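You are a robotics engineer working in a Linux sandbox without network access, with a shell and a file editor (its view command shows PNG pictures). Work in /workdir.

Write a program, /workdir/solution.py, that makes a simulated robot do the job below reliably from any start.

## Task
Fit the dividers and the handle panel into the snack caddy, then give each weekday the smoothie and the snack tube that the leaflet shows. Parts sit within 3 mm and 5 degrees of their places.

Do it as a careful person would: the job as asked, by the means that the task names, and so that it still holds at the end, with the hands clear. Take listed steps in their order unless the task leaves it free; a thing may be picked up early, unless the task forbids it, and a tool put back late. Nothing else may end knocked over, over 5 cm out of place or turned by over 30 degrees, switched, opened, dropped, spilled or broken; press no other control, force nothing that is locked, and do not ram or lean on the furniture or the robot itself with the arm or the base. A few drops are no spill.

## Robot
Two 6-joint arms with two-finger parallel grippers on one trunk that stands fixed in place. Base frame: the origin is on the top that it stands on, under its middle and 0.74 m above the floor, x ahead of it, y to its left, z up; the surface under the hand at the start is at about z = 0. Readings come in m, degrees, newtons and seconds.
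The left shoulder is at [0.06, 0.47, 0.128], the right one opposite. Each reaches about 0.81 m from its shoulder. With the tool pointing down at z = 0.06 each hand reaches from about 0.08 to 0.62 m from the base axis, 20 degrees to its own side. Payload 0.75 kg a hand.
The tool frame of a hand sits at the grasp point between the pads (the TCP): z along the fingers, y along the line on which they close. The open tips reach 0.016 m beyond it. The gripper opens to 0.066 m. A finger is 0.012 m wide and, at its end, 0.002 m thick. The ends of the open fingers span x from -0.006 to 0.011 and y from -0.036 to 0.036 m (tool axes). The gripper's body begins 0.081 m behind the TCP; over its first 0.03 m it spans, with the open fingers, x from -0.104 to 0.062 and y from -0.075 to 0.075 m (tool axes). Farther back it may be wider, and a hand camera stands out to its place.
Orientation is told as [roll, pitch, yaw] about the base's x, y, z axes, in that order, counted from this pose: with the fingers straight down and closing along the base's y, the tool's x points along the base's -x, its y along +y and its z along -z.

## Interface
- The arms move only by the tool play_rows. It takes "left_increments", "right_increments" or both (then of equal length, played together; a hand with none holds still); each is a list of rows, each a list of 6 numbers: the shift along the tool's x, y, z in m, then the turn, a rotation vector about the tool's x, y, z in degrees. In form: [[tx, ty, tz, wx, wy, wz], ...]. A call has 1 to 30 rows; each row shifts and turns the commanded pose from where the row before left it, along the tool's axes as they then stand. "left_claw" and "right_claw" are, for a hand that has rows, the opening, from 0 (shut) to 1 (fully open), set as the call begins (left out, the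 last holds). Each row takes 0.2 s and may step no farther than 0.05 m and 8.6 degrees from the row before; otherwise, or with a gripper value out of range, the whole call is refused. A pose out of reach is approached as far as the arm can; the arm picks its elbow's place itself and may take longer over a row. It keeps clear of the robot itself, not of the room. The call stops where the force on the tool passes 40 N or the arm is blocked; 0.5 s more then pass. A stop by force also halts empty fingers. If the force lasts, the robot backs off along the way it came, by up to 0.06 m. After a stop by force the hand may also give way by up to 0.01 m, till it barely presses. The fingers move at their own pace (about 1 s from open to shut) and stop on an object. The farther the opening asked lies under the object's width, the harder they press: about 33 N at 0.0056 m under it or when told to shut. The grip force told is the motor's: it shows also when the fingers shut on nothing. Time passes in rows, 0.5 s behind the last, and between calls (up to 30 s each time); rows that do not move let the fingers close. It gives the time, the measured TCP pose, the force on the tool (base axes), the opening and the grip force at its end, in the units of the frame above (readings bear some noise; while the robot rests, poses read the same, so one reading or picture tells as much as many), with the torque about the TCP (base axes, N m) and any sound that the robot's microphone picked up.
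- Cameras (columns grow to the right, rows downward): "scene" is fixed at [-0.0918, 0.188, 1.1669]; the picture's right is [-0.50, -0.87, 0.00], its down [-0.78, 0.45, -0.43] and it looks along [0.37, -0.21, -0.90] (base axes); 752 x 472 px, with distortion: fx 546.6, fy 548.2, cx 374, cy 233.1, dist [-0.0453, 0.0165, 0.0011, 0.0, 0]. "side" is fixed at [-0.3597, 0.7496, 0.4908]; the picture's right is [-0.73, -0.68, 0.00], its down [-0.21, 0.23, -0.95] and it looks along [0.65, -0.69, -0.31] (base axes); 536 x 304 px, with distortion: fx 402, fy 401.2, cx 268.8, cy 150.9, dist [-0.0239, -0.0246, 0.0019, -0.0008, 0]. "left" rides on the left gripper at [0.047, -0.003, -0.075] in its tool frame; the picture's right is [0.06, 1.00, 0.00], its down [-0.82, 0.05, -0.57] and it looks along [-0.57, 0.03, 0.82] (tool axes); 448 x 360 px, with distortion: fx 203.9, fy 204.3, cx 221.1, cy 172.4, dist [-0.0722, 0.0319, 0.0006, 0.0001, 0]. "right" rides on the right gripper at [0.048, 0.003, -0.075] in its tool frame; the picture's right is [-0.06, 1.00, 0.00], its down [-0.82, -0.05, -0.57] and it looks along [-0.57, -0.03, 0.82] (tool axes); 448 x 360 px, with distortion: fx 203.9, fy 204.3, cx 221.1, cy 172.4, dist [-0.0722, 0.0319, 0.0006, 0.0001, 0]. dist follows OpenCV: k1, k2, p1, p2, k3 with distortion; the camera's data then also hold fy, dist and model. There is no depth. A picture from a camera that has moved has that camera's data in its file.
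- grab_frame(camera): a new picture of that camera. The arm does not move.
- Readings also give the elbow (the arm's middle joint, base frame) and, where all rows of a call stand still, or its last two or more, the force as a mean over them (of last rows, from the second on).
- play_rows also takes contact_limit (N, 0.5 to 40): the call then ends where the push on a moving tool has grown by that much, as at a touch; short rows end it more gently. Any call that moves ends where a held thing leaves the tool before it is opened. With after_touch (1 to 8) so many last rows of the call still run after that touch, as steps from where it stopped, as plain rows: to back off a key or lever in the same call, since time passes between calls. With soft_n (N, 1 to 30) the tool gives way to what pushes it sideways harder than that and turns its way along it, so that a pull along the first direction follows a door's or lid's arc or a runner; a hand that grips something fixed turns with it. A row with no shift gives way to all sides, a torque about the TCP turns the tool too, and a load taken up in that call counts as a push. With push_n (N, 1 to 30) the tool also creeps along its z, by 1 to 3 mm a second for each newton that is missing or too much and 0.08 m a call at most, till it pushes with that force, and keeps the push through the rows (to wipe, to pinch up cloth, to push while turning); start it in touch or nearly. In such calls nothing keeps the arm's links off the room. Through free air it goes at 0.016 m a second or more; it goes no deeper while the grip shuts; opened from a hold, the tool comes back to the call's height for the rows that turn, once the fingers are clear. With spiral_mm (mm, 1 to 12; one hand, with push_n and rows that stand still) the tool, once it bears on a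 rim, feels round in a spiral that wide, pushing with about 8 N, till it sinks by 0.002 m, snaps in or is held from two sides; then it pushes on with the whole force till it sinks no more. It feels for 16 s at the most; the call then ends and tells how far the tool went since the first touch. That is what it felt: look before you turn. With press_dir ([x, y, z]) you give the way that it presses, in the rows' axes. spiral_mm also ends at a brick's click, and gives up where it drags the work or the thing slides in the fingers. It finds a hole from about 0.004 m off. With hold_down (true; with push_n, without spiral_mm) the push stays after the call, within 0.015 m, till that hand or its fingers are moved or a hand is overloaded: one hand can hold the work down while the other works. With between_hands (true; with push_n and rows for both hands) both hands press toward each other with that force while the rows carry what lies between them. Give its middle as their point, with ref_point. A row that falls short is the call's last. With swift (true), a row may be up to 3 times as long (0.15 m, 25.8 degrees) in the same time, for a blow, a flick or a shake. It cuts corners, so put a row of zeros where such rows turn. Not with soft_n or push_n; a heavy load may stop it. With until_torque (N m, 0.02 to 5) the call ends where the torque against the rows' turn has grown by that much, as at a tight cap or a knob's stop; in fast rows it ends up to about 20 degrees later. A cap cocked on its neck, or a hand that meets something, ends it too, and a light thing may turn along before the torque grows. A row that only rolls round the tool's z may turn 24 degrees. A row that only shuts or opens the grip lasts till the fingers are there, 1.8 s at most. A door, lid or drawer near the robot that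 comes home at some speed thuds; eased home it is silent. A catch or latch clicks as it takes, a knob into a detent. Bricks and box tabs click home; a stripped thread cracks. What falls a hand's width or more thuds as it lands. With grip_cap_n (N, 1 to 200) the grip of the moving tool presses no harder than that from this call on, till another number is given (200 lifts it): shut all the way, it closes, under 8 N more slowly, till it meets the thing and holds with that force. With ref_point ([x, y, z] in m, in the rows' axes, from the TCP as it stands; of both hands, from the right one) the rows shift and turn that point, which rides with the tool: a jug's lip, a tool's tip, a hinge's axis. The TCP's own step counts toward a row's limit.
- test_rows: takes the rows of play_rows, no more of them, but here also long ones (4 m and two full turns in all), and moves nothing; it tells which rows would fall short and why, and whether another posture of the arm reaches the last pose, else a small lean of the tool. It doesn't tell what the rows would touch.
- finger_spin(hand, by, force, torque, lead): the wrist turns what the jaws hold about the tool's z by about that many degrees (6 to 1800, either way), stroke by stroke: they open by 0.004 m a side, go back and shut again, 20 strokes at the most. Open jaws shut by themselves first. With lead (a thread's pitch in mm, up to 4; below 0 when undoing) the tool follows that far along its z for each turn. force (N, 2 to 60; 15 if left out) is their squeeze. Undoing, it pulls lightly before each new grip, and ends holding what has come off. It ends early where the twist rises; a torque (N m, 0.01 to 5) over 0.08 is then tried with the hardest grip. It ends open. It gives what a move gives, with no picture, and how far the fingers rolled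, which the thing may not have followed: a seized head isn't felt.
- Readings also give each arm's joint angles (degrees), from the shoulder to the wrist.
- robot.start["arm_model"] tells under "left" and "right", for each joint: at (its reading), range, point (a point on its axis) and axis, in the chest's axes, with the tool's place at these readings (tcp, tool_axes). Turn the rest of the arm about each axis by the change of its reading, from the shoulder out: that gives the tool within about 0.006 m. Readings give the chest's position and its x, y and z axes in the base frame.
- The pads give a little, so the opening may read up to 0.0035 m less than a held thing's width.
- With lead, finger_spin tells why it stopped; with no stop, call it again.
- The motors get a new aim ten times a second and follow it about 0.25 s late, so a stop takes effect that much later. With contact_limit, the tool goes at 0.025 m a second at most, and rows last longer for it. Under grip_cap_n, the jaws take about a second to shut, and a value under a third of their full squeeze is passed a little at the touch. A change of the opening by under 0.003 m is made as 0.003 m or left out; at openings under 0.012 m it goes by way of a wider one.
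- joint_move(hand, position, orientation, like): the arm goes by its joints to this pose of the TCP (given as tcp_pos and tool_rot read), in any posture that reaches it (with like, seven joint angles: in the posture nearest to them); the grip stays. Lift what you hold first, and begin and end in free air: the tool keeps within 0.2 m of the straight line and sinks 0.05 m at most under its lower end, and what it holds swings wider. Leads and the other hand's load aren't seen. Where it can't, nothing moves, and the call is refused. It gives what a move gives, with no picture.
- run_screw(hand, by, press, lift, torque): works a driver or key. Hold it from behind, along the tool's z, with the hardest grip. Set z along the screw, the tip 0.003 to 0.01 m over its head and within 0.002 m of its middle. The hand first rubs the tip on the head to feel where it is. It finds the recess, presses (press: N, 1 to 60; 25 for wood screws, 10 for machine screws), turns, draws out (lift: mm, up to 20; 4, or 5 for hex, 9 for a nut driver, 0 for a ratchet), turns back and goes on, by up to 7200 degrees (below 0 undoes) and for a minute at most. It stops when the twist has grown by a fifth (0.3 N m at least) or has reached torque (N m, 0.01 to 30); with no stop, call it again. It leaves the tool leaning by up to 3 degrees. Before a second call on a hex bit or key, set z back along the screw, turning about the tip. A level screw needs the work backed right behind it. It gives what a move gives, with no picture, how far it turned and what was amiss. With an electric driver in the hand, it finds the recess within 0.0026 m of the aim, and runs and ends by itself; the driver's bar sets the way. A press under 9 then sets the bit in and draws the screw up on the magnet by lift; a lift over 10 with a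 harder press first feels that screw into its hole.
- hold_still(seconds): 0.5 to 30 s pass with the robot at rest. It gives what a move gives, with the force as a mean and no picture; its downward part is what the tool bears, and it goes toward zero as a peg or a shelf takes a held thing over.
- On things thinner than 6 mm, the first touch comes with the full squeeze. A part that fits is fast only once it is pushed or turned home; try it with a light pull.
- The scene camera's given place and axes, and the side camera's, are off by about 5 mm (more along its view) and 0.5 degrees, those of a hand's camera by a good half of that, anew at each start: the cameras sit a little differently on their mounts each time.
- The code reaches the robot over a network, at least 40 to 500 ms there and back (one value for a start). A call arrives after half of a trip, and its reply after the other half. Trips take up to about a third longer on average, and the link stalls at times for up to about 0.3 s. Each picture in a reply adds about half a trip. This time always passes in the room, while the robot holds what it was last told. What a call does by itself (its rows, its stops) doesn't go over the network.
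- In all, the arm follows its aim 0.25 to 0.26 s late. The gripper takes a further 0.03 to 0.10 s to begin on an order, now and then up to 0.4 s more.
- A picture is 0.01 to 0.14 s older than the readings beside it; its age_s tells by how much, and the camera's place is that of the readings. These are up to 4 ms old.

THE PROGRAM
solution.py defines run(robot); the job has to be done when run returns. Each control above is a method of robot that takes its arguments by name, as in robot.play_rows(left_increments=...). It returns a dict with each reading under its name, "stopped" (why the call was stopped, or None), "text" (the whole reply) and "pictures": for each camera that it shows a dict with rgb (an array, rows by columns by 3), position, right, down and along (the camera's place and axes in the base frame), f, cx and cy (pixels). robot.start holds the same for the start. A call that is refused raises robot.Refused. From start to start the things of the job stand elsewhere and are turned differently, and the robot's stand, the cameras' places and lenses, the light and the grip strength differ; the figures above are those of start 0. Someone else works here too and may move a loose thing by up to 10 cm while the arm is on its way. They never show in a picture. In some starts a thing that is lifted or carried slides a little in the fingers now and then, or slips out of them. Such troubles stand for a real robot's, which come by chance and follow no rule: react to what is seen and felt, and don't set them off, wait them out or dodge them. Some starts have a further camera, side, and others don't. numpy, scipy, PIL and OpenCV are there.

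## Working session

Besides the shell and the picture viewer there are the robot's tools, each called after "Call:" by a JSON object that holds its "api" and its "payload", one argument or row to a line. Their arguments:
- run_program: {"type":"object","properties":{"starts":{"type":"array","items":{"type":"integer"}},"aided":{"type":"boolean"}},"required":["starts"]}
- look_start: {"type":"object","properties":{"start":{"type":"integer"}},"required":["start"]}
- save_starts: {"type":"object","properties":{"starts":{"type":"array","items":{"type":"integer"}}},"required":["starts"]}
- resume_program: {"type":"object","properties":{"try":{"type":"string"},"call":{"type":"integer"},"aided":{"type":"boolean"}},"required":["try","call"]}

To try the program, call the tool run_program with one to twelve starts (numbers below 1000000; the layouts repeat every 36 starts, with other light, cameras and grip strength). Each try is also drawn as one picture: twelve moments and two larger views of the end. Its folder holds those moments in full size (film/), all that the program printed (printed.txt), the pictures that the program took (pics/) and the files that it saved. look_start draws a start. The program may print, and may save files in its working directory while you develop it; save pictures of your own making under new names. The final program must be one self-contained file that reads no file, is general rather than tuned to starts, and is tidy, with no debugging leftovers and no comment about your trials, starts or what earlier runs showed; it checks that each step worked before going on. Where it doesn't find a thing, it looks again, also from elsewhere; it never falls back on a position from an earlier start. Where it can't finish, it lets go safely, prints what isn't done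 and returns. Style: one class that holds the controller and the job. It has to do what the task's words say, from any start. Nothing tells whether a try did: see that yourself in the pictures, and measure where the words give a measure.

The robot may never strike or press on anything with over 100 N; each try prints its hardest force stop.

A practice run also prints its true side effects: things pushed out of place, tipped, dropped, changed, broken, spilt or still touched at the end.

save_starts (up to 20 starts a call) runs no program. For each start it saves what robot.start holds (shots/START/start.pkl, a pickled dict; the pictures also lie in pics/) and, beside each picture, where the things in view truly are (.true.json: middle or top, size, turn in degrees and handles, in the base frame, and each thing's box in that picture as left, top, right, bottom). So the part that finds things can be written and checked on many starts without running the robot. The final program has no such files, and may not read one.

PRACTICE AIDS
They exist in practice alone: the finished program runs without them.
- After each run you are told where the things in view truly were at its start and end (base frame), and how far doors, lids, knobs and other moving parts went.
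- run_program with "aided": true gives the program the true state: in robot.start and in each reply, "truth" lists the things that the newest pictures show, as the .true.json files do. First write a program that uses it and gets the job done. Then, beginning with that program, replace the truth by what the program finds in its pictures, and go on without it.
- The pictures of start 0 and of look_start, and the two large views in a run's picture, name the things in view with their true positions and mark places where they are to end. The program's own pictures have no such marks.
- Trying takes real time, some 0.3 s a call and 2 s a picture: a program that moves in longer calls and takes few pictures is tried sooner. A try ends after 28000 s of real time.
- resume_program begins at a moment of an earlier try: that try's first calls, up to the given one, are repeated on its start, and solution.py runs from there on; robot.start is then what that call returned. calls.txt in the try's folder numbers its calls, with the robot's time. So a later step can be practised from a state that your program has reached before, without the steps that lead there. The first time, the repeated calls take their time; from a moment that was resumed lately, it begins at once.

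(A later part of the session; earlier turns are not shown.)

```bash
cd /workdir; cat src/10_vision.py src/20_models.py
```

```text
# ---------------------------------------------------------------- cameras

CELL = 0.0025


def make_camera(picture):
    """A picture with its lens and its pose T (x right, y down, z along the view).
    Its channels are brightness, red against green and green against blue, all logarithmic."""
    u, _, vt = np.linalg.svd(np.array([picture["right"], picture["down"], picture["along"]]).T)
    rgb = np.ascontiguousarray(picture["rgb"])
    log = np.log(rgb.astype(np.float32) + 14)
    tint = np.dstack([log[..., 0] - log[..., 1], log[..., 1] - log[..., 2]])
    return Record(rgb=rgb, size=np.array(rgb.shape[1::-1]), T=pose(picture["position"], u @ vt), maps={},
                  K=np.array([[picture["f"], 0, picture["cx"]], [0, picture.get("fy", picture["f"]), picture["cy"]],
                              [0, 0, 1.0]]), dist=np.array(picture.get("dist", np.zeros(5)), float),
                  channels=np.dstack([cv2.GaussianBlur(log.mean(2), (0, 0), 0.5),
                                      1.2 * cv2.GaussianBlur(tint, (0, 0), 0.9)]))


def to_pixels(camera, local):
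    """Pixels of points in the camera's axes; points far outside the view stay outside it."""
    z = np.maximum(local[..., 2], 1e-4)
    x, y = local[..., 0] / z, local[..., 1] / z
    r2 = np.minimum(x * x + y * y, 3.0)
    k1, k2, p1, p2, k3 = camera.dist
    gain = 1 + r2 * (k1 + r2 * (k2 + r2 * k3))
    xc, yc = np.clip(x, -2, 2), np.clip(y, -2, 2)
    u = x * gain + 2 * p1 * xc * yc + p2 * (r2 + 2 * xc * xc)
    v = y * gain + p1 * (r2 + 2 * yc * yc) + 2 * p2 * xc * yc
    return np.stack([camera.K[0, 0] * u + camera.K[0, 2], camera.K[1, 1] * v + camera.K[1, 2]], -1)


def project(camera, points):
    return to_pixels(camera, apply(inv(camera.T), points))


def in_picture(camera, pixels, border=3):
    return (pixels > border).all(-1) & (pixels < camera.size - 1 - border).all(-1)


def on_level(camera, pixels, z):
    """Where the rays through the pixels meet the height z."""
    flat = cv2.undistortPoints(np.asarray(pixels, float).reshape(-1, 1, 2), camera.K, camera.dist)[:, 0]
    rays = np.c_[flat, np.ones(len(flat))] @ camera.T[:3, :3].T
    return camera.T[:3, 3] + rays * ((z - camera.T[2, 3]) / rays[:, 2:])


def top_view(camera, level, cover=None):
    """A grid of places at the height level, the picture's channels there, and which of them it shows."""
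    grid = np.dstack([*np.meshgrid(np.arange(-0.25, 0.85, CELL), np.arange(-0.8, 0.8, CELL), indexing="ij")])
    grid = np.dstack([grid, np.full(grid.shape[:2], level)])
    local = apply(inv(camera.T), grid)
    pixels = to_pixels(camera, local)
    shown = in_picture(camera, pixels) & (local[..., 2] > 0.02)
    if cover:
        coarse = local[2::4, 2::4]
        covered = hidden(cover, np.zeros(3), coarse.reshape(-1, 3)).reshape(coarse.shape[:2])
        shown &= cv2.resize(covered.astype(np.uint8), shown.shape[::-1]) == 0
    return grid, pick(camera.channels, pixels), shown


def pick(image, pixels):
    """The image's values at a grid of pixels."""
    return cv2.remap(image, pixels.astype(np.float32), None, cv2.INTER_LINEAR, borderMode=cv2.BORDER_REPLICATE)


# ---------------------------------------------------------------- shapes
# A shape has edges to look for (ends, the way to the darker side if known, weight)
# and convex solids (sets of planes) that hide what lies behind them.

def new_shape():
    return Record(edges=np.zeros((0, 10)), solids=[], points=None)


def add_edge(shape, a, b, darker=(0, 0, 0), weight=1.0):
    shape.edges = np.vstack([shape.edges, np.r_[a, b, darker, weight]])


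def add_solid(shape, corners, margin=-0.0002):
    planes = np.unique(np.round(ConvexHull(corners).equations, 7), axis=0)
    planes[:, 3] -= margin
    shape.solids.append(planes)


def add_block(shape, xs, ys, zs, margin=-0.0002):
    add_solid(shape, [(x, y, z) for x in xs for y in ys for z in zs], margin)


def add_shape(shape, other, T, edges=True):
    if edges:
        e = other.edges
        moved = np.c_[apply(T, e[:, :3]), apply(T, e[:, 3:6]), e[:, 6:9] @ T[:3, :3].T, e[:, 9]]
        shape.edges = np.vstack([shape.edges, moved])
    back = inv(T)
    shape.solids += [planes @ back for planes in other.solids]
    return shape


def ring(radius, z, count=16):
    angles = np.linspace(0, 2 * np.pi, count, endpoint=False)
    return np.c_[radius * np.cos(angles), radius * np.sin(angles), np.full(count, z)]


def edge_points(shape):
    if shape.points is None:
        points = np.vstack([np.linspace(e[:3], e[3:6], int(np.linalg.norm(e[3:6] - e[:3]) / 0.006) + 2) for e in shape.edges])
        shape.points = points[np.unique(np.round(points / 0.002), axis=0, return_index=True)[1]]
    return shape.points


def hidden(shape, eye, points):
    """Which points have one of the shape's solids between them and the eye."""
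    result = np.zeros(len(points), bool)
    for planes in shape.solids:
        slope = planes[:, :3] @ (points - eye).T
        slope[slope == 0] = 1e-12
        t = -(planes[:, :3] @ eye + planes[:, 3])[:, None] / slope
        result |= np.where(slope < 0, t, 0).max(0) < np.minimum(np.where(slope > 0, t, 1).min(0), 1)
    return result


# ---------------------------------------------------------------- edge fitting

DIRECTIONS = 8
FAIR_STEP = 0.035


def colour_steps(camera, pixels, normals, polarity, reach):
    """Offsets along the normals of the five strongest colour steps, and their strengths from 0 to 1."""
    if not len(pixels):
        return np.zeros((0, 5)), np.zeros((0, 5))
    s = np.arange(-reach - 1.5, reach + 1.6, 0.5)
    along = normals[:, ::-1] * [1, -1]
    profile = sum(pick(camera.channels, (pixels + shift * along)[:, None] + s[:, None] * normals[:, None])
                  for shift in (-1.5, -0.5, 0.5, 1.5)) / 4
    slope = (profile[:, 4:] + profile[:, 3:-1] - profile[:, 1:-3] - profile[:, :-4]) / 3
    size = np.linalg.norm(slope, axis=2)
    left, mid, right = size[:, :-2], size[:, 1:-1], size[:, 2:]
    offsets = s[3:-3] + 0.25 * (right - left) / np.maximum(2 * mid - left - right, 1e-6)
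    strength = mid ** 2 / (mid ** 2 + FAIR_STEP ** 2) * ((mid >= left) & (mid > right))
    strength *= np.where(slope[:, 1:-1, 0] * polarity[:, None] > 0.3 * mid, 0.1, 1.0)
    best = np.argsort(-strength, axis=1)[:, :5]
    return np.take_along_axis(offsets, best, 1), np.take_along_axis(strength, best, 1)


def edge_field(channels):
    """Strength and direction of the colour steps in an image."""
    gx, gy = (cv2.Sobel(channels, -1, *order, scale=1 / 8) for order in ((1, 0), (0, 1)))
    xx, xy, yy = (cv2.GaussianBlur((a * b).sum(2), (0, 0), 0.8) for a, b in ((gx, gx), (gx, gy), (gy, gy)))
    power = np.hypot(2 * xy, xx - yy)
    return power / (power + 1.5 * FAIR_STEP ** 2), 0.5 * np.arctan2(2 * xy, xx - yy)


def edge_nearness(field, angle, blur):
    """How much more edge with its normal at that angle lies near each pixel than round about."""
    aligned = np.cos(field[1] - np.float32(angle))
    for _ in range(4):
        aligned *= aligned
    aligned *= field[0]
    return cv2.GaussianBlur(aligned, (0, 0), blur) - 0.5 * cv2.GaussianBlur(aligned, (0, 0), 3 * blur)


def nearness_maps(camera, blur):
    if blur not in camera.maps:
        field = camera.maps.get("field") or camera.maps.setdefault("field", edge_field(camera.channels))
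        camera.maps[blur] = np.array([np.pad(edge_nearness(field, k * np.pi / DIRECTIONS, blur)[1:-1, 1:-1], 1)
                                      for k in range(DIRECTIONS)])
    return camera.maps[blur]


def make_sight(camera, shape, place, cover=None, weight=1.0):
    """One shape in one picture. place(x) is its pose in the camera's axes for the unknowns x;
    cover holds what else may hide it, in the camera's axes."""
    return Record(camera=camera, shape=shape, place=place, cover=cover, weight=weight)


def sample_edges(sight, x, spacing=4.0):
    """Spreads points over the edges that the camera sees."""
    camera, T, edges = sight.camera, sight.place(x), sight.shape.edges
    ends = np.clip(to_pixels(camera, apply(T, edges[:, :6].reshape(-1, 2, 3))), -600, 1200)
    counts = np.clip(np.linalg.norm(ends[:, 0] - ends[:, 1], axis=1) / spacing + 0.6, 0, 120).astype(int)
    index = np.repeat(np.arange(len(edges)), counts)
    share = (np.arange(len(index)) - np.repeat(np.cumsum(counts) - counts, counts) + 0.5) / counts[index]
    e = edges[index]
    points = e[:, :3] + share[:, None] * (e[:, 3:6] - e[:, :3])
    local = apply(T, points)
    pixels = to_pixels(camera, local)
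    keep = (local[:, 2] > 0.02) & in_picture(camera, pixels)
    if sight.cover:
        keep[keep] = ~hidden(sight.cover, np.zeros(3), local[keep])
    keep[keep] = ~hidden(sight.shape, inv(T)[:3, 3], points[keep])
    sight.points, sight.pixels, e = points[keep], pixels[keep], e[keep]
    along = to_pixels(camera, apply(T, sight.points + 1e-3 * (e[:, 3:6] - e[:, :3]))) - sight.pixels
    sight.normals = along[:, ::-1] * [-1, 1] / np.maximum(np.linalg.norm(along, axis=1), 1e-9)[:, None]
    darker = to_pixels(camera, apply(T, sight.points + 1e-4 * e[:, 6:9])) - sight.pixels
    sight.polarity = np.sign((darker * sight.normals).sum(1)) * e[:, 6:9].any(1)
    sight.weights = e[:, 9] * sight.weight


def point_shifts(sights, x):
    return np.vstack([to_pixels(s.camera, apply(s.place(x), s.points)) - s.pixels for s in sights])


def refine(sights, spread, x=None, stages=((3.0, 2.0, 1.4), (1.4, 1.0, 0.8, 0.8))):
    """Moves the unknowns x, which scatter by spread round zero, till the shapes lie on the pictures' edges.
    Gives x, its covariance, the matched share of the edges (score) and their amount (support)."""
    spread = np.array(spread, float)
    x = np.zeros(len(spread)) if x is None else x
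    for widths in stages:
        for s in sights:
            sample_edges(s, x)
        steps = [colour_steps(s.camera, s.pixels, s.normals, s.polarity, np.ceil(2.5 * widths[0])) for s in sights]
        offsets, strengths = (np.vstack(column) for column in zip(*steps))
        normals, weights = np.vstack([s.normals for s in sights]), np.concatenate([s.weights for s in sights])
        slopes = np.einsum("nak,na->nk", jacobian(lambda v: point_shifts(sights, v), x, spread), normals)
        for width in widths:
            across = (point_shifts(sights, x) * normals).sum(1)
            z, step = x / spread, np.zeros(len(x))
            for _ in range(4):
                miss = offsets - (across + slopes @ step)[:, None]
                like = strengths * np.exp(-0.5 * (miss / width) ** 2)
                match = like.max(1)
                like *= (weights / (like.sum(1) + 0.25))[:, None] / width ** 2
                info = (slopes.T * like.sum(1)) @ slopes + np.eye(len(x))
                step += np.linalg.solve(info, slopes.T @ (like * miss).sum(1) - z - step)
            x = x + step * spread
    support = float(match @ weights)
    score = support / max(weights.sum(), 1e-9)
    return Record(x=x, cov=np.linalg.inv(info) * np.outer(spread, spread), score=score, support=support,
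                  merit=support * score - 0.5 * ((x / spread) ** 2).sum())


def guesses(sights, spread, count):
    """The most promising, mutually different values of the unknowns within about two spreads."""
    rng, size = np.random.default_rng(0), len(spread)
    parts = []
    for s in sights:
        sample_edges(s, np.zeros(size), spacing=7.0)
        angles = np.arctan2(s.normals[:, 1], s.normals[:, 0])
        slopes = jacobian(lambda v: point_shifts([s], v), np.zeros(size), spread).astype(np.float32)
        parts.append((s, np.round(angles / np.pi * DIRECTIONS).astype(int) % DIRECTIONS, slopes))
    stacked = np.vstack([slopes.reshape(-1, size) for _, _, slopes in parts])
    if not len(stacked):
        return [np.zeros(size)]
    metric = 2 * stacked.T @ stacked / len(stacked)

    def value(z, blur):
        total = -0.075 * (z ** 2).sum(1)
        for s, directions, slopes in parts:
            u, v = (np.clip(s.pixels[:, k].astype(np.float32) + 0.5 + z @ slopes[:, k].T, 0, s.camera.size[k] - 1)
                    .astype(np.int32) for k in (0, 1))
            total = total + nearness_maps(s.camera, blur)[directions, v, u] @ s.weights * blur
        return total

    def distinct(z, values, number, apart):
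        chosen, order = [], np.argsort(-values)[:1500]
        while len(order) and len(chosen) < number:
            chosen.append(order[0])
            d = z[order] - z[order[0]]
            order = order[((d @ metric) * d).sum(1) > apart ** 2]
        return z[chosen]

    z = rng.normal(size=(int(np.clip(25 * np.trace(metric), 600, 8000)), size)).astype(np.float32)
    z = distinct(z, value(z, 3.0), 20, 5.0)
    for blur, reach in ((3.0, 3.5), (3.0, 2.5), (1.4, 2.0), (1.4, 1.5), (1.4, 1.0)):
        root = np.linalg.cholesky(np.linalg.inv(metric * size / reach ** 2 / 1.5 + 3 * np.eye(size)))
        tries = (z[:, None] + rng.normal(size=(len(z), 50, size)) @ root.T).astype(np.float32)
        tries[:, 0] = z
        values = value(tries.reshape(-1, size), blur).reshape(len(z), -1)
        z = tries[np.arange(len(z)), values.argmax(1)]
    return list(distinct(z, values.max(1), count, 3.0) * spread)


def search(sights, spread, count=3):
    """Like refine, but the shapes may lie far from where they are expected."""
    spread = np.array(spread, float)
    fits = [refine(sights, spread, x, ((2.0, 1.4), (1.2, 0.9))) for x in guesses(sights, spread, count)]
    return refine(sights, spread, max(fits, key=lambda fit: fit.merit).x, ((1.2, 0.9, 0.8),))


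def likely_places(camera, shape, level, cover, room, turns=360, count=8):
    """Places (x, y, yaw) at which a picture has a shape's square-set edges of the height level,
    anywhere that room(points) is above zero."""
    grid, channels, shown = top_view(camera, level, cover)
    shown &= room(grid.reshape(-1, 3)).reshape(shown.shape) > 0
    power, angle = edge_field(channels)
    lines = [e for e in shape.edges if max(abs(e[2] - level), abs(e[5] - level)) < 0.002]
    rim, peaks, places = 76, [], []
    for yaw in np.arange(0, 90, 3.0):
        maps = [edge_nearness((power * shown, angle), np.radians(90 * k - yaw), 1.4) for k in (0, 1)]
        for quarter in range(turns // 90):
            R, total = rot("z", yaw + 90 * quarter), np.zeros(np.subtract(shown.shape, 2 * rim), np.float32)
            for e in lines:
                run = e[3:6] - e[:3]
                steps, nearness = int(np.linalg.norm(run) / 0.012), maps[(quarter + (abs(run[1]) > abs(run[0]))) % 2]
                for k in range(steps):
                    i, j = np.round((R @ (e[:3] + run * (k + 0.5) / steps))[:2] / CELL).astype(int) + rim
                    total += nearness[i:i + total.shape[0], j:j + total.shape[1]]
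            for _ in range(2):
                i, j = np.unravel_index(total.argmax(), total.shape)
                peaks.append((total[i, j], *grid[i + rim, j + rim, :2], yaw + 90 * quarter))
                cv2.circle(total, (int(j), int(i)), 8, -1.0, -1)
    for _, x, y, yaw in sorted(peaks, reverse=True):
        if all(np.hypot(x - a, y - b) > 0.012 or abs(wrap(yaw - c, turns)) > 8 for a, b, c in places):
            places.append((x, y, yaw))
    return places[:count]


def fit_place(camera, shape, place, spread, cover):
    """Fits a shape that stands on the table near the place (x, y, yaw)."""
    sight = make_sight(camera, shape, lambda v: inv(camera.T) @ flat_pose(*v[:3] + place, v[3]), cover)
    fit = search([sight], (*spread, 0.006), 2)
    fit.place = fit.x[:3] + place
    return fit


# ---------------------------------------------------------------- the things of the job
# The caddy's axes: x along it from Monday to Friday, y from the weekday strip to the back, z up from its foot.

LENGTH, WIDTH, RIM, FLOOR, WALL, PAD = 0.132, 0.058, 0.0555, 0.0065, 0.006, 0.003
GROOVES = (-0.075, -0.025, 0.025, 0.075)
STRIP = (0.019, 0.041)
BOARD_TOP = 0.009
DIVIDER = Record(length=0.0515, height=0.049, thickness=0.004)
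PANEL = Record(length=0.125, height=0.125, thickness=0.006)
RACK_PLACES = [flat_pose(0, y, 0, BOARD_TOP) for y in (-0.09, -0.03, 0.03, 0.09)] + [flat_pose(0.115, 0, 90, BOARD_TOP)]
TABLE, BOARD, RACK = ((-0.4, 0.4), (-0.6, 0.6)), ((-0.11, 0.11), (-0.131, 0.131)), ((-0.07, 0.141), (-0.131, 0.131))
SHEET, PLAN, SHEET_POSE = (-0.21, 0.21, 0, 0.301), (0.0576, 0.193, 0.0343, 0.0935), pose((0, 0, 0.009), rot("x", -30.4))
CELLS = [(x, y) for y in (0.026, -0.026) for x in (0, -0.05, 0.05, -0.1, 0.1)]
SEATS = [flat_pose(x, 0, 90, FLOOR) for x in GROOVES] + [flat_pose(0, 0, 0, FLOOR)]


@lru_cache(None)
def caddy_shape():
    shape = new_shape()
    add_block(shape, (-LENGTH, LENGTH), (-WIDTH, WIDTH), (0, FLOOR))
    top = RIM - 0.0005
    for turn in (0, 90, 180, 270):
        half, depth, grooves, gap = (WIDTH, LENGTH, (0.0,), 0.0034) if turn % 180 else (LENGTH, WIDTH, GROOVES, 0.0025)
        face, end = depth - WALL - PAD, half - WALL - PAD
        side = new_shape()
        add_block(side, (-half, half), (depth - WALL, depth), (0, top))
        add_edge(side, (-half, depth, top), (half, depth, top), weight=0.7)
        add_edge(side, (-half, depth, 0), (half, depth, 0), weight=0.5)
        add_edge(side, (half, depth, 0), (half, depth, top), weight=0.7)
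        add_edge(side, (end, face, FLOOR), (end, face, top), weight=0.3)
        marks = [-end] + [g + s * gap for g in grooves for s in (-1, 1)] + [end]
        for a, b in zip(marks[::2], marks[1::2]):
            add_block(side, (a, b), (face, depth - WALL), (0, top))
            add_edge(side, (a + 0.001, face, top), (b - 0.001, face, top), darker=(0, -1, 0))
            add_edge(side, (a, face, FLOOR), (b, face, FLOOR), weight=0.3)
        for g in grooves:
            for s in (-1, 1):
                add_edge(side, (g + s * gap, face, FLOOR), (g + s * gap, face, top), darker=(-s, 0, 0), weight=1.5)
        add_shape(shape, side, flat_pose(0, 0, turn))
    for z, inward in zip(STRIP, (1, -1)):
        add_edge(shape, (-0.125, -WIDTH - 0.0003, z), (0.125, -WIDTH - 0.0003, z), darker=(0, 0, inward), weight=0.5)
    return shape


def plate_shape(half_outlines, thickness, half_solids):
    """A plate in the x-z plane, mirrored about x = 0; the figures are millimetres."""
    shape = new_shape()
    faces = (-thickness / 2, thickness / 2)
    for half in half_outlines:
        ring = np.array(half + [(-x, z) for x, z in half[::-1]]) / 1000
        for (x0, z0), (x1, z1) in zip(ring, np.roll(ring, -1, 0)):
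            add_edge(shape, (x0, faces[0], z0), (x0, faces[1], z0))
            for y in faces:
                add_edge(shape, (x0, y, z0), (x1, y, z1))
    for corners in half_solids:
        for side in (-1, 1):
            add_solid(shape, [(side * x / 1000, y, z / 1000) for x, z in corners for y in faces])
    return shape


@lru_cache(None)
def divider_shape():
    return plate_shape([[(49.5, 0), (51.5, 2), (51.5, 49), (5.5, 49), (3.7, 47), (3.7, 24.5)]], DIVIDER.thickness,
                       [[(3.7, 0), (49.5, 0), (51.5, 2), (51.5, 49), (5.5, 49), (3.7, 47)],
                        [(-5, 0), (5, 0), (5, 24.5), (-5, 24.5)]])


@lru_cache(None)
def panel_shape():
    notches = [corner for x in (25, 75) for corner in ((x - 2.6, 0), (x - 2.6, 25), (x + 2.6, 25), (x + 2.6, 0))]
    outline = notches + [(123, 0), (125, 2), (125, 47), (123, 49), (62, 49), (50, 115), (40, 125)]
    feet = [[(a, 0), (b, 0), (b, 26), (a, 26)] for a, b in ((-22.4, 22.4), (27.6, 72.4))]
    return plate_shape([outline, [(29, 89), (36, 96), (36, 104), (29, 111)]], PANEL.thickness, feet + [
        [(77.6, 0), (123, 0), (125, 2), (125, 47), (123, 49), (77.6, 49)], [(-1, 25), (80, 25), (80, 49), (-1, 49)],
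        [(-1, 48), (62, 48), (54.7, 89), (-1, 89)], [(36, 88), (54.7, 88), (50, 115), (36, 115)],
        [(-1, 111), (50.7, 111), (50, 115), (40, 125), (-1, 125)]])


@lru_cache(None)
def slab_shape(xs, ys, top, weight=1.0):
    """A board or the table, known by the edges of its top."""
    shape = new_shape()
    corners = [(xs[0], ys[0], top), (xs[1], ys[0], top), (xs[1], ys[1], top), (xs[0], ys[1], top)]
    for a, b in zip(corners, corners[1:] + corners[:1]):
        add_edge(shape, a, b, weight=weight)
    return shape


@lru_cache(None)
def rack_shape():
    """The board with the rails between which the dividers and the panel stand."""
    shape = add_shape(new_shape(), slab_shape(*RACK, BOARD_TOP, 0.3), np.eye(4))
    for index, place in enumerate(RACK_PLACES):
        length, gap, height = (0.036, 0.0025, 0.011) if index < 4 else (0.072, 0.0035, 0.018)
        rails = new_shape()
        for side in (-1, 1):
            add_block(rails, (-length, length), (side * gap, side * (gap + 0.006)), (0, height), margin=0.0005)
        add_shape(shape, rails, place)
    return shape


@lru_cache(None)
def leaflet_shape():
    sheet = new_shape()
    for (x0, x1, z0, z1), inward, weight in ((SHEET, -1, 1), (PLAN, 1, 2)):
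        corners = np.array([(x0, 0, z0), (x1, 0, z0), (x1, 0, z1), (x0, 0, z1)])
        for a, b in zip(corners, np.roll(corners, -1, 0)):
            add_edge(sheet, a, b, inward * (corners.mean(0) - (a + b) / 2), weight)
    add_block(sheet, SHEET[:2], (0.001, 0.004), SHEET[2:])
    return add_shape(new_shape(), sheet, SHEET_POSE)


def plan_points(x, y):
    """Where the leaflet's picture from above shows the point (x, y) of the caddy."""
    scale = (PLAN[1] - PLAN[0]) / (2 * LENGTH)
    return apply(SHEET_POSE, np.stack([np.mean(PLAN[:2]) + scale * x, 0 * x, np.mean(PLAN[2:]) + scale * y], -1))


# ---------------------------------------------------------------- the robot
# Sections of a finger: z, its two x, and its two y counted from the pad.

FULL_OPENING, TIP, FOOT, MAST = 0.066, 0.016, 0.1, 0.045
FINGER = ((TIP, -0.003, 0.009, 0.0, 0.0015), (-0.025, -0.018, 0.021, 0.004, 0.024),
          (-0.04, -0.026, 0.029, 0.005, 0.026), (-0.065, -0.022, 0.025, 0.006, 0.026))
GRIPPER_BLOCKS = (((-0.03, 0.03), (-0.075, 0.075), (-0.09, -0.063)), ((-0.112, -0.03), (-0.03, 0.03), (-0.125, -0.081)),
                  ((-0.04, 0.04), (-0.04, 0.04), (-0.23, -0.09)), ((0.03, 0.062), (-0.012, 0.012), (-0.087, -0.064)))


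@lru_cache(None)
def gripper_shape(millimetres, body=True, margin=0.0):
    """The fingers at an opening, with or without the gripper's body."""
    shape, gap = new_shape(), millimetres / 2000
    for side in (-1, 1):
        for sections in (FINGER[:2], FINGER[1:]):
            add_solid(shape, [(x, side * (gap + y), z) for z, x0, x1, y0, y1 in sections
                              for x in (x0, x1) for y in (y0, y1)], margin)
    for block in GRIPPER_BLOCKS if body else ():
        add_block(shape, *block, margin)
    return shape


def finger_edges(opening):
    """The edges by which a hand's camera knows its own fingers."""
    shape = new_shape()
    for side in (-1, 1):
        near, far = (0.00836, side * (opening / 2 + 0.0002), 0.0158), (-0.0017, side * (opening / 2 + 0.0002), 0.0158)
        add_edge(shape, near, far, darker=(0, side, 0), weight=3)
        add_edge(shape, far, (-0.02374, side * (opening / 2 + 0.00628), -0.045), darker=(0, side, 0))
        add_edge(shape, np.add(near, (0, side * 0.0004, 0)), (0.01348, side * (opening / 2 + 0.01478), -0.012),
                 darker=(0, 0, -1))
    return shape


def arm_shape(chain, q, opening):
    """A whole arm with its foot, a little thicker than it is."""
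    elbow, wrist, T = links(chain, q)
    shape = add_shape(new_shape(), gripper_shape(round(opening * 1000), margin=0.005), T)
    box = np.array([(x, y, z) for x in (-1, 1) for y in (-1, 1) for z in (-1, 1)]) @ rot("z", q[0]).T
    for a, b, half in ((chain.shoulder * [1, 1, 0.4], chain.shoulder, 0.065), (chain.shoulder, elbow, 0.05),
                       (elbow, wrist, 0.04)):
        add_solid(shape, np.vstack([a + half * box, b + half * box]))
    return shape


def gripper_gap(T, opening, points):
    """How far the gripper at the pose T stays from the points and from the table."""
    local = apply(inv(T), points)
    local = local[(abs(local - (-0.025, 0, -0.107)) < (0.11, 0.1, 0.145)).all(1)]
    solids = gripper_shape(round(opening * 1000)).solids
    gaps = [(local @ planes[:, :3].T + planes[:, 3]).max(1).min() for planes in solids] if len(local) else []
    corners = [(x, y, z) for xs, ys, zs in GRIPPER_BLOCKS for x in xs for y in ys for z in zs]
    return min(0.022, apply(T, corners)[:, 2].min() - BOARD_TOP, *gaps)
```

```bash
cd /workdir; cat src/25_items.py src/30_scene.py
```

```text
# ---------------------------------------------------------------- smoothies and tubes
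# An item's axes: z from the middle of its foot to its cap. Each band has z and radius at both ends, and is white or not.

SMOOTHIE = Record(name="smoothie", height=0.1, radius=0.0196, rings=((0.003, 0.0196), (0.0703, 0.0196), (0.0873, 0.0138)),
                  bands=((0.003, 0.0196, 0.021, 0.0196, True), (0.021, 0.0196, 0.0703, 0.0196, False),
                         (0.0703, 0.0196, 0.0873, 0.0136, True), (0.0873, 0.0138, 0.0998, 0.0139, False)))
TUBE = Record(name="tube", height=0.082, radius=0.0182, rings=((0.002, 0.018),),
              bands=((0.002, 0.018, 0.012, 0.018, True), (0.012, 0.018, 0.072, 0.018, False),
                     (0.072, 0.0184, 0.0818, 0.0184, False)))


def round_shape(size, eye=None):
    """An item with its outline as seen from the eye; without an eye, with edges all over it."""
    shape = new_shape()
    for bands in (size.bands[:-1], size.bands[-1:]):
        add_solid(shape, np.vstack([ring(band[k + 1], band[k], 12) for band in bands for k in (0, 2)]))
    for z, radius in size.rings + (size.bands[-1][2:4],):
        corners = ring(1.006 * radius, z, 24)
        for a, b in zip(corners, np.roll(corners, -1, 0)):
            add_edge(shape, a, b, weight=1.0 if z > 0.01 else 0.5)
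    for z0, r0, z1, r1, _ in size.bands:
        if eye is None:
            angles = np.arange(0, 360, 22.5)
        else:
            grazing = (r0 + (r1 - r0) / (z1 - z0) * (eye[2] - z0)) / max(np.hypot(eye[0], eye[1]), 1e-6)
            angles = bearing(eye) + np.degrees(np.arccos(grazing)) * np.array([-1, 1]) if abs(grazing) < 0.97 else ()
        for angle in angles:
            add_edge(shape, *(rot("z", angle) @ (r, 0, z) for z, r in ((z0, r0), (z1, r1))))
    return shape


# ---------------------------------------------------------------- colours
# Shades are given in a camera's three channels, counted from the leaflet's white.

KINDS = {"strawberry smoothie": ((-0.2, 0.38, -0.16), (-0.6, 0.45, -0.02)),
         "mango smoothie": ((-0.3, 0.09, 1.05), (-0.8, 0.18, 1.35)),
         "blueberry smoothie": ((-0.45, 0.31, -0.56), (-0.95, 0.45, -0.45)),
         "raisin tube": ((-0.8, 1.15, 0.12), (-0.5, 0.68, 0.1), (-1.35, 1.0, 0.35)),
         "pistachio tube": ((-0.55, -0.52, 0.62), (-0.9, -0.46, 0.78)),
         "apricot tube": ((-0.5, 0.47, 1.0), (-0.95, 0.56, 0.92)),
         "cashew tube": ((-0.45, -0.6, -0.42), (-1.0, -0.4, -0.27)),
         "almond tube": ((-0.78, 0.39, 0.48), (-0.55, 0.28, 0.33), (-1.2, 0.56, 0.44))}
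WOOD = ((-0.37, 0.185, 0.34), (-0.55, 0.225, 0.5), (-0.42, 0.16, 0.55), (-0.62, 0.27, 0.66))
WHITE, BLACK = ((-0.15, 0.0, 0.01), (-0.45, 0.07, 0.16)), ((-1.6, 0.05, 0.05), (-1.4, -0.02, -0.25))


def colour_shares(colours):
    """How much each colour is like each of the kinds, like wood and like white."""
    def likeness(brightness, *tint):
        strength = np.hypot(*tint)
        spreads = np.array([0.28, 0.05 + 0.18 * strength, 0.03 + 0.05 * strength])
        distance = (((colours - np.float32([brightness, *tint])) @ np.float32(rot("x", bearing(tint)) / spreads)) ** 2).sum(-1)
        return (1 + distance / 8) ** -5 / np.float32(spreads.prod())

    shares = np.stack([sum(likeness(*shade) for shade in shades) for shades in (*KINDS.values(), WOOD, WHITE, BLACK)], -1)
    return shares[..., :-1] / (shares.sum(-1, keepdims=True) + 1e-3)


def table_colour(camera, cover):
    grid, channels, shown = top_view(camera, 0.0, cover)
    return np.median(channels[shown & (abs(grid[..., :2] - (0.35, 0)) < (0.3, 0.55)).all(-1)], axis=0)


def leaflet_places(camera, cover, far_edge):
    """Roughly where the leaflet stands, from the near edges of the largest white patches on the table."""
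    grid, channels, shown = top_view(camera, SHEET_POSE[2, 3], cover)
    relative = channels - table_colour(camera, cover)
    paper = shown & (relative[..., 0] > -0.15) & (relative[..., 1:].sum(2) < -0.25) & (abs(grid[..., 1]) < 0.5)
    paper &= (grid[..., 0] > 0) & (grid[..., 0] < far_edge - 0.03)
    _, labels, stats, _ = cv2.connectedComponentsWithStats(cv2.erode(paper.astype(np.uint8), np.ones((3, 3))))
    places = []
    for label in 1 + np.argsort(-stats[1:, cv2.CC_STAT_AREA])[:2]:
        patch, edges = grid[labels == label], []
        for yaw in np.arange(-135, -44, 1.5):
            local = patch @ rot("z", yaw)
            for level in np.percentile(local[:, 1], (0.2, 1.5), method="lower"):
                along = local[abs(local[:, 1] - level - 0.004) < 0.006, 0]
                edges.append((len(along), *(rot("z", yaw) @ (along.mean(), level - 0.004, 0))[:2], yaw))
        places.append(max(edges)[1:])
    return places


# ---------------------------------------------------------------- finding items by their colours
# A stance is (x, y, heading) of an item's middle; the heading, from foot to cap, counts only where it lies.

def item_pose(size, stance, lying, ground):
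    middle = np.array([stance[0], stance[1], ground + (size.radius if lying else size.height / 2)])
    R = rot("z", stance[2]) @ rot("y", 90) if lying else np.eye(3)
    return pose(middle - R[:, 2] * size.height / 2, R)


def apart(A, B):
    """How far the foot or the cap of an item goes from the pose A to the pose B."""
    ends = [(0, 0, 0), (0, 0, 0.09)]
    return np.linalg.norm(apply(A, ends) - apply(B, ends), axis=1).max()


def surface_patches(size):
    """Patches of an item, with x toward the eye: place, area seen from the side and from the cap, and role
    (0 coloured, 1 white, 2 the space beside it)."""
    patches = []
    for z0, r0, z1, r1, white in size.bands:
        count, slope = int(np.ceil((z1 - z0) / 0.012)), (r0 - r1) / (z1 - z0)
        for share in (np.arange(count) + 0.5) / count:
            z, r, area = z0 + share * (z1 - z0), r0 + share * (r1 - r0), (z1 - z0) / count * r0 * 0.55
            patches += [(r * np.cos(a), r * np.sin(a), z, np.cos(a) * area, slope * area, white) for a in np.arange(-2, 3) * 0.55]
            patches += [(0, side * (r + 0.007), z, area, area / 2, 2) for side in (-1, 1)]
    for z, r, facing, white in ((0, size.radius, -1, True), (size.height, size.bands[-1][3], 1, False)):
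        patches += [(*point, 0, facing * 0.4 * r * r, white) for point in ring(0.7 * r, z, 8)]
    return np.array(patches, float)


def paint_match(camera, evidence, patches, feet, axes):
    """For many poses of an item, how many pixels speak for it, and how many it fills.
    The evidence holds what each pixel tells for each role."""
    to_eye = camera.T[:3, 3] - feet - 0.05 * axes
    axial = (to_eye * axes).sum(1, keepdims=True)
    toward = to_eye - axial * axes
    radial = np.linalg.norm(toward, axis=1, keepdims=True) + 1e-9
    pixels = project(camera, feet[:, None] + patches[:, :3] @ np.stack([toward / radial, np.cross(axes, toward / radial), axes], 1))
    areas = np.maximum(radial * patches[:, 3] + axial * patches[:, 4], 0) * camera.K[0, 0] ** 2 / np.hypot(radial, axial) ** 3
    roles = patches[:, 5].astype(int)
    values = pick(evidence, pixels)[:, np.arange(len(roles)), roles] * in_picture(camera, pixels, 0)
    return (values * areas).sum(1), areas[:, roles < 2].sum(1)


def item_guesses(camera, shares, kind, size, ground, count):
    """The poses that best explain where a picture has a kind's colour: match, seen share of the item, pose.
    ground(stances) gives the heights on which things would rest there, nan where none can be."""
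    own, wood, white = shares[..., list(KINDS).index(kind)], shares[..., -2], shares[..., -1]
    evidence = np.dstack([own - 0.7 * wood - 0.2 * white, 0.6 * white - 0.4 * wood - 0.4 * own, -0.6 * own])
    rng, patches, seeds, smooth = np.random.default_rng(0), surface_patches(size), [], cv2.GaussianBlur(own, (0, 0), 2.0)
    while len(seeds) < 300 and smooth.max() > 0.35:
        seeds.append(np.unravel_index(smooth.argmax(), smooth.shape)[::-1])
        radius = camera.K[0, 0] * 0.015 / np.linalg.norm(on_level(camera, seeds[-1:], 0.04)[0] - camera.T[:3, 3])
        cv2.circle(smooth, tuple(map(int, seeds[-1])), int(np.clip(radius, 6, 40)), 0.0, -1)

    def value(stances, lying):
        heading, level = np.radians(stances[:, 2]), ground(stances)
        axes = np.c_[np.cos(heading), np.sin(heading), 0 * heading] if lying else np.tile((0, 0, 1.0), (len(heading), 1))
        middles = np.c_[stances[:, :2], np.nan_to_num(level) + (size.radius if lying else size.height / 2)]
        match, area = paint_match(camera, evidence, patches, middles - axes * size.height / 2, axes)
        return np.where(np.isnan(level), -1e6, match), match / area, level

    found = []
    for lying in (False, True) if seeds else ():
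        levels, headings = ((0.035, 0.06), range(0, 360, 30)) if lying else ((0.04, 0.06, 0.08, 0.1), (0,))
        stances = np.array([(*point[:2], heading) for z in levels for point in on_level(camera, seeds, z) for heading in headings])
        stances = stances[np.isfinite(ground(stances))]
        if not len(stances):
            continue
        for number, step in ((80, 0.01), (50, 0.005), (40, 0.0025), (40, 0.0012)):
            stances = stances[np.argsort(-value(stances, lying)[0])[:number]]
            tries = stances[:, None] + rng.normal(size=(len(stances), 12, 3)) * step * np.array([1, 1, 1500])
            tries[:, 0] = stances
            stances = tries[np.arange(len(tries)), value(tries.reshape(-1, 3), lying)[0].reshape(len(tries), -1).argmax(1)]
        found += [(match, seen, item_pose(size, stance, lying, level))
                  for stance, match, seen, level in zip(stances, *value(stances, lying)) if seen > 0.15]
    distinct = []
    for guess in sorted(found, key=lambda guess: -guess[1]):
        if all(apart(guess[2], other[2]) > 0.018 for other in distinct):
            distinct.append(guess)
    return distinct[:count]


def fit_item(camera, size, T, cover):
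    """Lays an item's outline on a picture, starting from the pose T; the fit's T is the bettered pose."""
    middle, turn = apply(T, (0, 0, size.height / 2)), 4.0 if tilt(T) > 45 else 0.01

    def moved(v):
        return pose(middle + v[:3], rot("z", v[3])) @ pose(-middle) @ T

    sight = make_sight(camera, round_shape(size, apply(inv(T), camera.T[:3, 3])), lambda v: inv(camera.T) @ moved(v), cover)
    fit = refine([sight], (0.004, 0.004, 0.002, turn))
    fit.T = moved(fit.x)
    return fit
```

```bash
cd /workdir; cat src/50_robot.py
```

```text
# ---------------------------------------------------------------- the estimate
# One Kalman filter holds how the joints' readings and the cameras' mounts err, where the fixtures stand, and how
# the one thing in focus lies off its noted pose. "slack" is the part of a joint's error that changes as it moves.

HANDS = ("left", "right")
FIXTURES = {"table": slab_shape(*TABLE, 0.0), "leaflet": leaflet_shape(), "rack": rack_shape(), "caddy": caddy_shape(),
            "board": slab_shape(*BOARD, BOARD_TOP)}
FOOTPRINTS = {"leaflet": (SHEET[:2], (0, 0.3)), "rack": RACK, "caddy": ((-LENGTH, LENGTH), (-WIDTH, WIDTH))}
SLACK = np.array([0.12, 0.15, 0.15, 0.45, 0.45, 0.5])
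ARM_SPREADS = {"": (0.8, 0.8, 0.8, 1.7, 1.7, 2.7), " slack": SLACK, " mount": (0.002, 0.002, 0.004, 0.25, 0.25, 0.25)}
SPREADS = {hand + part: spread for hand in HANDS for part, spread in ARM_SPREADS.items()}
SPREADS.update({name: (0.05, 0.05, 5) for name in FIXTURES}, table=(0.05, 0.05, 0.3),
               scene=(0.006, 0.006, 0.01, 0.6, 0.6, 0.6), focus=(0.001, 0.001, 0.001, 1, 1, 1))
SCALE = np.concatenate(list(SPREADS.values()))
SLOT = dict(zip(SPREADS, np.split(np.arange(len(SCALE)), np.cumsum([len(s) for s in SPREADS.values()]))))
MODEL_ERROR = np.array([0.0002, 0.0002, 0.0003, 0.12, 0.12, 0.08])
GOOD_SCORE = 0.45


class CaddyJob:
    """Controls both arms and does the job with them."""

    def __init__(self, robot):
        self.robot, self.reading = robot, robot.start
        self.x, self.cov = np.zeros(len(SCALE)), np.diag(SCALE ** 2)
        self.arms = {}
        for hand in HANDS:
            chain = make_chain(robot.start["arm_model"][hand], np.array(robot.start["chest position"]))
            self.arms[hand] = Record(chain=chain, q=solve(chain, self.read_pose(hand)), command=None,
                                     mount=inv(self.read_pose(hand)) @ make_camera(robot.start["pictures"][hand]).T,
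                                     lead=np.zeros((6, 2)), lead_cov=np.tile(np.diag([0.04, 0.015]), (6, 1, 1)))
        self.scene = make_camera(robot.start["pictures"]["scene"]).T
        self.parts = [Record(name="divider" if index < 4 else "handle panel", size=DIVIDER if index < 4 else PANEL,
                             shape=divider_shape() if index < 4 else panel_shape(), on="rack", T=place)
                      for index, place in enumerate(RACK_PLACES)]
        self.items, self.found, self.white, self.focus = [], set(), {}, None

    # ------------------------------------------------------------ where things are

    def read_pose(self, hand):
        turn = Rotation.from_euler("xyz", self.reading[hand + "_tool_rot"], degrees=True)
        return pose(self.reading[hand + "_tcp_pos"], turn.as_matrix() @ DOWN)

    def opening(self, hand):
        return max(self.reading[hand + "_opening"], 0.0)

    def joints(self, hand, x=None):
        x = self.x if x is None else x
        return self.arms[hand].q + x[SLOT[hand]] + x[SLOT[hand + " slack"]]

    def frame(self, name, x=None):
        """The pose of a tool ("left"), a camera ("left camera"), a fixture or the base."""
        x = self.x if x is None else x
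        owner, _, camera = name.partition(" ")
        if owner in HANDS:
            T = forward(self.arms[owner].chain, self.joints(owner, x))
            return T @ self.arms[owner].mount @ twist(x[SLOT[owner + " mount"]]) if camera else T
        if owner == "scene":
            return self.scene @ twist(x[SLOT["scene"]])
        return np.eye(4) if owner == "base" else flat_pose(*x[SLOT[owner]])

    def place(self, thing, x=None):
        """A thing's pose T is noted in the frame that it is on."""
        x = self.x if x is None else x
        T = self.frame(thing.on, x) @ thing.T
        return T @ twist(x[SLOT["focus"]]) if thing is self.focus else T

    def attend(self, thing, spread, on=None, T=None):
        """Makes a thing the one in focus, with that spread; it may go with another frame from now on."""
        if self.focus:
            self.focus.T = self.focus.T @ twist(self.x[SLOT["focus"]])
        self.doubt("focus", spread, np.zeros(6))
        self.focus, on = thing, on or thing.on
        thing.T, thing.on = inv(self.frame(on)) @ self.place(thing) if T is None else T, on

    def held(self, hand):
        return next((thing for thing in self.parts + self.items if thing.on == hand), None)

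    def doubt(self, name, spread, value=None):
        """Widens a part of the estimate; with a value, it starts afresh from that."""
        slot = SLOT[name]
        if value is not None:
            self.x[slot], self.cov[slot], self.cov[:, slot] = value, 0, 0
        self.cov[slot, slot] += np.square(spread)

    def things(self, *but):
        """The parts and the items whose places are known."""
        return [thing for thing in self.parts + self.items
                if thing.on in (*self.found, *HANDS, "base") and not any(thing is other for other in but)]

    def outside(self, name, xs, ys, points):
        """How far the points lie outside a rectangle that is given in a fixture's axes; below zero, inside."""
        local = apply(inv(self.frame(name)), np.c_[points[:, :2], np.zeros(len(points))])[:, :2]
        return (abs(local - (np.mean(xs), np.mean(ys))) - (np.ptp(xs) / 2, np.ptp(ys) / 2)).max(1)

    def free_room(self, points, but=None):
        """How far places on the table are from its edge, the robot, the leaflet, the rack and the caddy."""
        rooms = [np.linalg.norm(points[:, :2] - arm.chain.shoulder[:2], axis=1) - FOOT for arm in self.arms.values()]
        rooms += [self.outside(name, *FOOTPRINTS[name], points) for name in FOOTPRINTS if name in self.found - {but}]
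        return np.min([*rooms, np.linalg.norm(points[:, :2], axis=1) - MAST, -self.outside("table", *TABLE, points)], axis=0)

    def ground(self, points):
        """The height on which an item would rest at each place; nan where there can be none."""
        return np.where(self.free_room(points) > 0.008, BOARD_TOP * (self.outside("board", *BOARD, points) < 0), np.nan)

    def obstacles(self, *but):
        """Points on all that a gripper must keep off."""
        clouds = [apply(self.place(thing), edge_points(thing.shape)) for thing in self.things(*but) if thing.on not in HANDS]
        if "caddy" not in but:
            clouds.append(apply(self.frame("caddy"), edge_points(caddy_shape())))
        return np.vstack(clouds)

    # ------------------------------------------------------------ looking

    def snap(self, name):
        """A new picture, with the robot and what it holds as its cover."""
        camera = make_camera(self.robot.grab_frame(camera=name)["pictures"][name])
        camera.name, camera.T = name + " camera", self.frame(name + " camera")
        return camera

    def cover(self, camera, *but):
        """What may hide something in a picture, in the camera's axes."""
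        shape, back = new_shape(), inv(self.frame(camera.name))
        for hand, arm in self.arms.items():
            if camera.name.startswith(hand):
                add_shape(shape, gripper_shape(round(self.opening(hand) * 1000), False, 0.0015), back @ self.frame(hand))
            else:
                add_shape(shape, arm_shape(arm.chain, self.joints(hand), self.opening(hand)), back)
        for thing in self.things(*but):
            add_shape(shape, thing.shape, back @ self.place(thing), edges=False)
        for name in self.found & {"caddy", "leaflet"} - set(filter(lambda other: isinstance(other, str), but)):
            add_shape(shape, FIXTURES[name], back @ self.frame(name), edges=False)
        return shape

    def observe(self, camera, shape, where, cover=None, needed=GOOD_SCORE):
        """Fits a shape, which the estimate x puts at where(x), to a picture; a good fit corrects the estimate."""
        def seen(x):
            return inv(self.frame(camera.name, x)) @ where(x)

        expected = seen(self.x)
        H = jacobian(lambda x: untwist(inv(expected) @ seen(x)), self.x, SCALE) / SCALE
        prior = H @ self.cov @ H.T
        wide = 2 * prior + np.diag((2 * MODEL_ERROR) ** 2)
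        shrink = np.minimum(1, np.repeat([0.018, 5.0], 3) / np.sqrt(np.diag(wide)))
        root = np.linalg.cholesky(wide * np.outer(shrink, shrink))
        fit = search([make_sight(camera, shape, lambda z: expected @ twist(root @ z), cover)], np.ones(6))
        if fit.score < needed or fit.support < 12:
            return None
        vague = np.linalg.inv(np.linalg.inv(fit.cov) - 0.999 * np.eye(6))
        noise = 3 * root @ vague @ root.T + np.diag(MODEL_ERROR ** 2)
        gain = self.cov @ H.T @ np.linalg.inv(prior + noise)
        self.x = self.x + gain @ root @ vague @ np.linalg.solve(fit.cov, fit.x)
        keep = np.eye(len(SCALE)) - gain @ H
        self.cov = keep @ self.cov @ keep.T + gain @ noise @ gain.T
        camera.T = self.frame(camera.name)
        return fit

    def assembly(self, name, camera):
        """A fixture's shape with the parts that stand in it, and what may hide them."""
        shape, own = add_shape(new_shape(), FIXTURES[name], np.eye(4)), [part for part in self.parts if part.on == name]
        for part in own:
            add_shape(shape, part.shape, part.T)
        return shape, self.cover(camera, name, *own)

    def look_at(self, name, camera):
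        shape, cover = self.assembly(name, camera)
        return self.observe(camera, shape, lambda x: self.frame(name, x), cover)

    def find(self, name, camera):
        """Searches the whole picture for a fixture."""
        shape, cover = self.assembly(name, camera)
        spread, turns = (0.005, 0.005, 2.0), 180 if name in ("caddy", "board") else 360
        if name == "table":
            places, spread = [(0.33, 0.0, 0.0)], (0.05, 0.05, 0.6)
        elif name == "leaflet":
            places, spread = leaflet_places(camera, cover, self.frame("table")[0, 3] + TABLE[0][1]), (0.008, 0.025, 2.0)
        else:
            level = {"rack": BOARD_TOP + DIVIDER.height, "caddy": RIM, "board": BOARD_TOP}[name]
            places = likely_places(camera, shape, level, cover, lambda points: self.free_room(points, name) - 0.01 * (name == "board"), turns)
        fit = max((fit_place(camera, shape, place, spread, cover) for place in places), key=lambda fit: fit.merit, default=None)
        if not fit or fit.score < GOOD_SCORE or fit.support < 25:
            return False
        former = self.x[SLOT[name]][2]
        self.doubt(name, SPREADS[name], (*fit.place[:2], 0 if name == "table" else former + wrap(fit.place[2] - former, turns)))
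        self.found.add(name)
        return bool(self.look_at(name, camera))

    def look_at_focus(self, camera, needed=GOOD_SCORE):
        thing, shape = self.focus, self.focus.shape
        if thing.size in (SMOOTHIE, TUBE):
            shape = round_shape(thing.size, apply(inv(self.place(thing)), camera.T[:3, 3]))
        return self.observe(camera, shape, lambda x: self.place(thing, x), self.cover(camera, thing), needed)

    def survey(self, camera):
        """Looks for the loose items in a picture and notes their poses; gives those that it has seen."""
        shares, seen = colour_shares(camera.channels - self.white[camera.name]), []
        for kind in KINDS:
            loose = [item for item in self.items if item.name == kind and item.on in ("base", None)]
            if not loose:
                continue
            size, cover, offers = loose[0].size, self.cover(camera, *loose), []
            for match, share, T in item_guesses(camera, shares, kind, size, self.ground, 2 + 2 * len(loose)):
                fit = fit_item(camera, size, T, cover)
                offers.append((min(share, 0.7) + fit.score * min(1, fit.support / 15), fit.T, match, share, fit))
            self.offers[kind] = offers
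            while loose and offers:
                worth, item, T = max(((worth - (0.15 * min(apart(T, item.T) / 0.05, 1.5) if item.on else 0.1), item, T)
                                      for worth, T, *_ in offers for item in loose), key=lambda offer: offer[0])
                if worth < 0.75:
                    break
                self.attend(item, np.zeros(6), "base", T)
                seen.append(item)
                loose = [other for other in loose if other is not item]
                middle = (0, 0, size.height / 2)
                offers = [offer for offer in offers if np.linalg.norm(np.cross(
                    apply(offer[1], middle) - camera.T[:3, 3], apply(T, middle) - camera.T[:3, 3])) > 0.03 * np.linalg.norm(apply(T, middle) - camera.T[:3, 3])]
        return seen

    def viewpoint(self, hand, target, azimuth, elevation, distance):
        """The tool pose from which the hand's camera sees the target, clear of the fingers, along that azimuth."""
        view = rot("z", azimuth) @ rot("y", elevation)[:, 0]
        T = tool_pose(np.subtract(target, distance * view), azimuth, 75 - elevation)
        return T @ pose(-self.arms[hand].mount[:3, 3])

    def calibrate(self, hand):
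        """Finds how a hand's camera sits from where it sees the open fingers."""
        return self.observe(self.snap(hand), finger_edges(self.opening(hand)), lambda x: self.frame(hand, x), needed=0.7)

    # ------------------------------------------------------------ moving

    def take(self, reading):
        """Takes over a new reading; a joint that has moved has a new slack."""
        self.reading = reading
        for hand, arm in self.arms.items():
            q = solve(arm.chain, self.read_pose(hand), arm.q)
            q = np.delete(reading[hand + "_joint angles"], 2) * arm.chain.signs if q is None else q
            keep, slot = np.exp(-abs(q - arm.q) / [10, 10, 10, 3, 3, 3]), SLOT[hand + " slack"]
            self.x[slot] *= keep
            self.cov[slot] *= keep[:, None]
            self.cov[:, slot] *= keep
            self.doubt(hand + " slack", SLACK * np.sqrt(1 - keep ** 2))
            arm.lead_cov += np.diag([0.015, 0.002]) * min(1.0, 0.03 + abs(q - arm.q)[:3].max() / 30)
            arm.q = q

    def anchor(self, hand, T=None):
        """A move by the joints, after which the commanded pose is known exactly."""
        arm = self.arms[hand]
        T = self.read_pose(hand) if T is None else T
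        turn = Rotation.from_matrix(T[:3, :3] @ DOWN).as_euler("xyz", degrees=True)
        like = np.insert(solve(arm.chain, T, arm.q) * arm.chain.signs, 2, 0.0)
        self.take(self.robot.joint_move(hand=hand, position=T[:3, 3].tolist(), orientation=turn.tolist(), like=like.tolist()))
        arm.command, arm.adrift = T, False

    def follow(self, hand, way, opening=None, free=True, **options):
        """Plays a way of true joint angles, leading each joint by its sag and friction.
        In free air, the lead is corrected by how the joints have followed."""
        arm = self.arms[hand]
        error, q, sense, rows = self.joints(hand) - arm.q, arm.q, np.zeros(6), []
        for goal in way:
            moves = abs(goal - error - q) > 0.04
            sense, q = np.where(moves, np.sign(goal - error - q), sense), np.where(moves, goal - error, q)
            sag, band = give(arm.chain, q)
            for aim in between(arm.command, forward(arm.chain, q - sag + arm.lead[:, 0] + sense * (band + arm.lead[:, 1])),
                               0.048, 8.3):
                rows.append(untwist(inv(arm.command) @ aim).tolist())
                arm.command = aim
        rows.append([0.0] * 6)
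        if opening is not None:
            options[hand + "_claw"] = float(np.clip(opening / FULL_OPENING, 0, 1))
        for first in range(0, len(rows), 30):
            self.take(self.robot.play_rows(**{hand + "_increments": rows[first:first + 30]}, **options))
            if self.reading["stopped"]:
                sag, band = give(arm.chain, arm.q)
                arm.command, arm.adrift = forward(arm.chain, arm.q - sag), True
                return False
        miss = q - arm.q
        arm.sense = sense
        if free and abs(miss).max() > 2:
            arm.adrift = True
        elif free:
            H = np.c_[np.ones(6), sense]
            spread = np.einsum("jab,jb->ja", arm.lead_cov, H)
            gain = spread * (abs(sense) / ((spread * H).sum(1) + 0.012))[:, None]
            arm.lead += gain * miss[:, None]
            arm.lead_cov -= gain[:, :, None] * spread[:, None, :]
        return True

    def move(self, hand, T, step=0.015, **options):
        """Straight to the tool pose T; gives what is left of the way, in the table's axes."""
        way = straight_way(self.arms[hand].chain, self.joints(hand), T, step)
        self.follow(hand, way[1:] or way, **options)
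        return T[:3, 3] - self.frame(hand)[:3, 3]

    def settle(self, hand, T, tolerance=0.0009, tries=3):
        """Goes on correcting till the tool is at T; its height matters less."""
        for _ in range(tries):
            now = self.frame(hand)
            shift, turn = (now - T)[:3, 3] * [1, 1, 0.35], untwist(inv(T) @ now)[3:]
            if max(np.linalg.norm(shift), np.linalg.norm(turn) * 0.0014) < tolerance:
                break
            self.move(hand, T)

    def grip(self, hand, opening, force=200):
        """Moves the fingers alone; gives the opening at which they come to rest."""
        self.take(self.robot.play_rows(**{hand + "_increments": [[0.0] * 6], hand + "_claw": min(opening / FULL_OPENING, 1.0)},
                                       grip_cap_n=force))
        return self.opening(hand)

    def travel(self, hand, T, opening=None):
        """Up, over everything on the table and down to the tool pose T."""
        arm = self.arms[hand]
        height = 0.27 if self.held(hand) else 0.19
        goal = solve(arm.chain, T)
        up, down = way_aloft(arm.chain, self.joints(hand), height), way_aloft(arm.chain, goal, height)
        if arm.adrift:
            self.follow(hand, up, free=False)
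            self.anchor(hand)
            up = [self.joints(hand)]
        return self.follow(hand, up[1:] + swung_way(up[-1], down[-1])[1:] + down[-2::-1], opening)

    def park(self, hand):
        shoulder = self.arms[hand].chain.shoulder
        self.travel(hand, tool_pose((shoulder[0] + 0.24, shoulder[1], 0.3), 0, 10))
```

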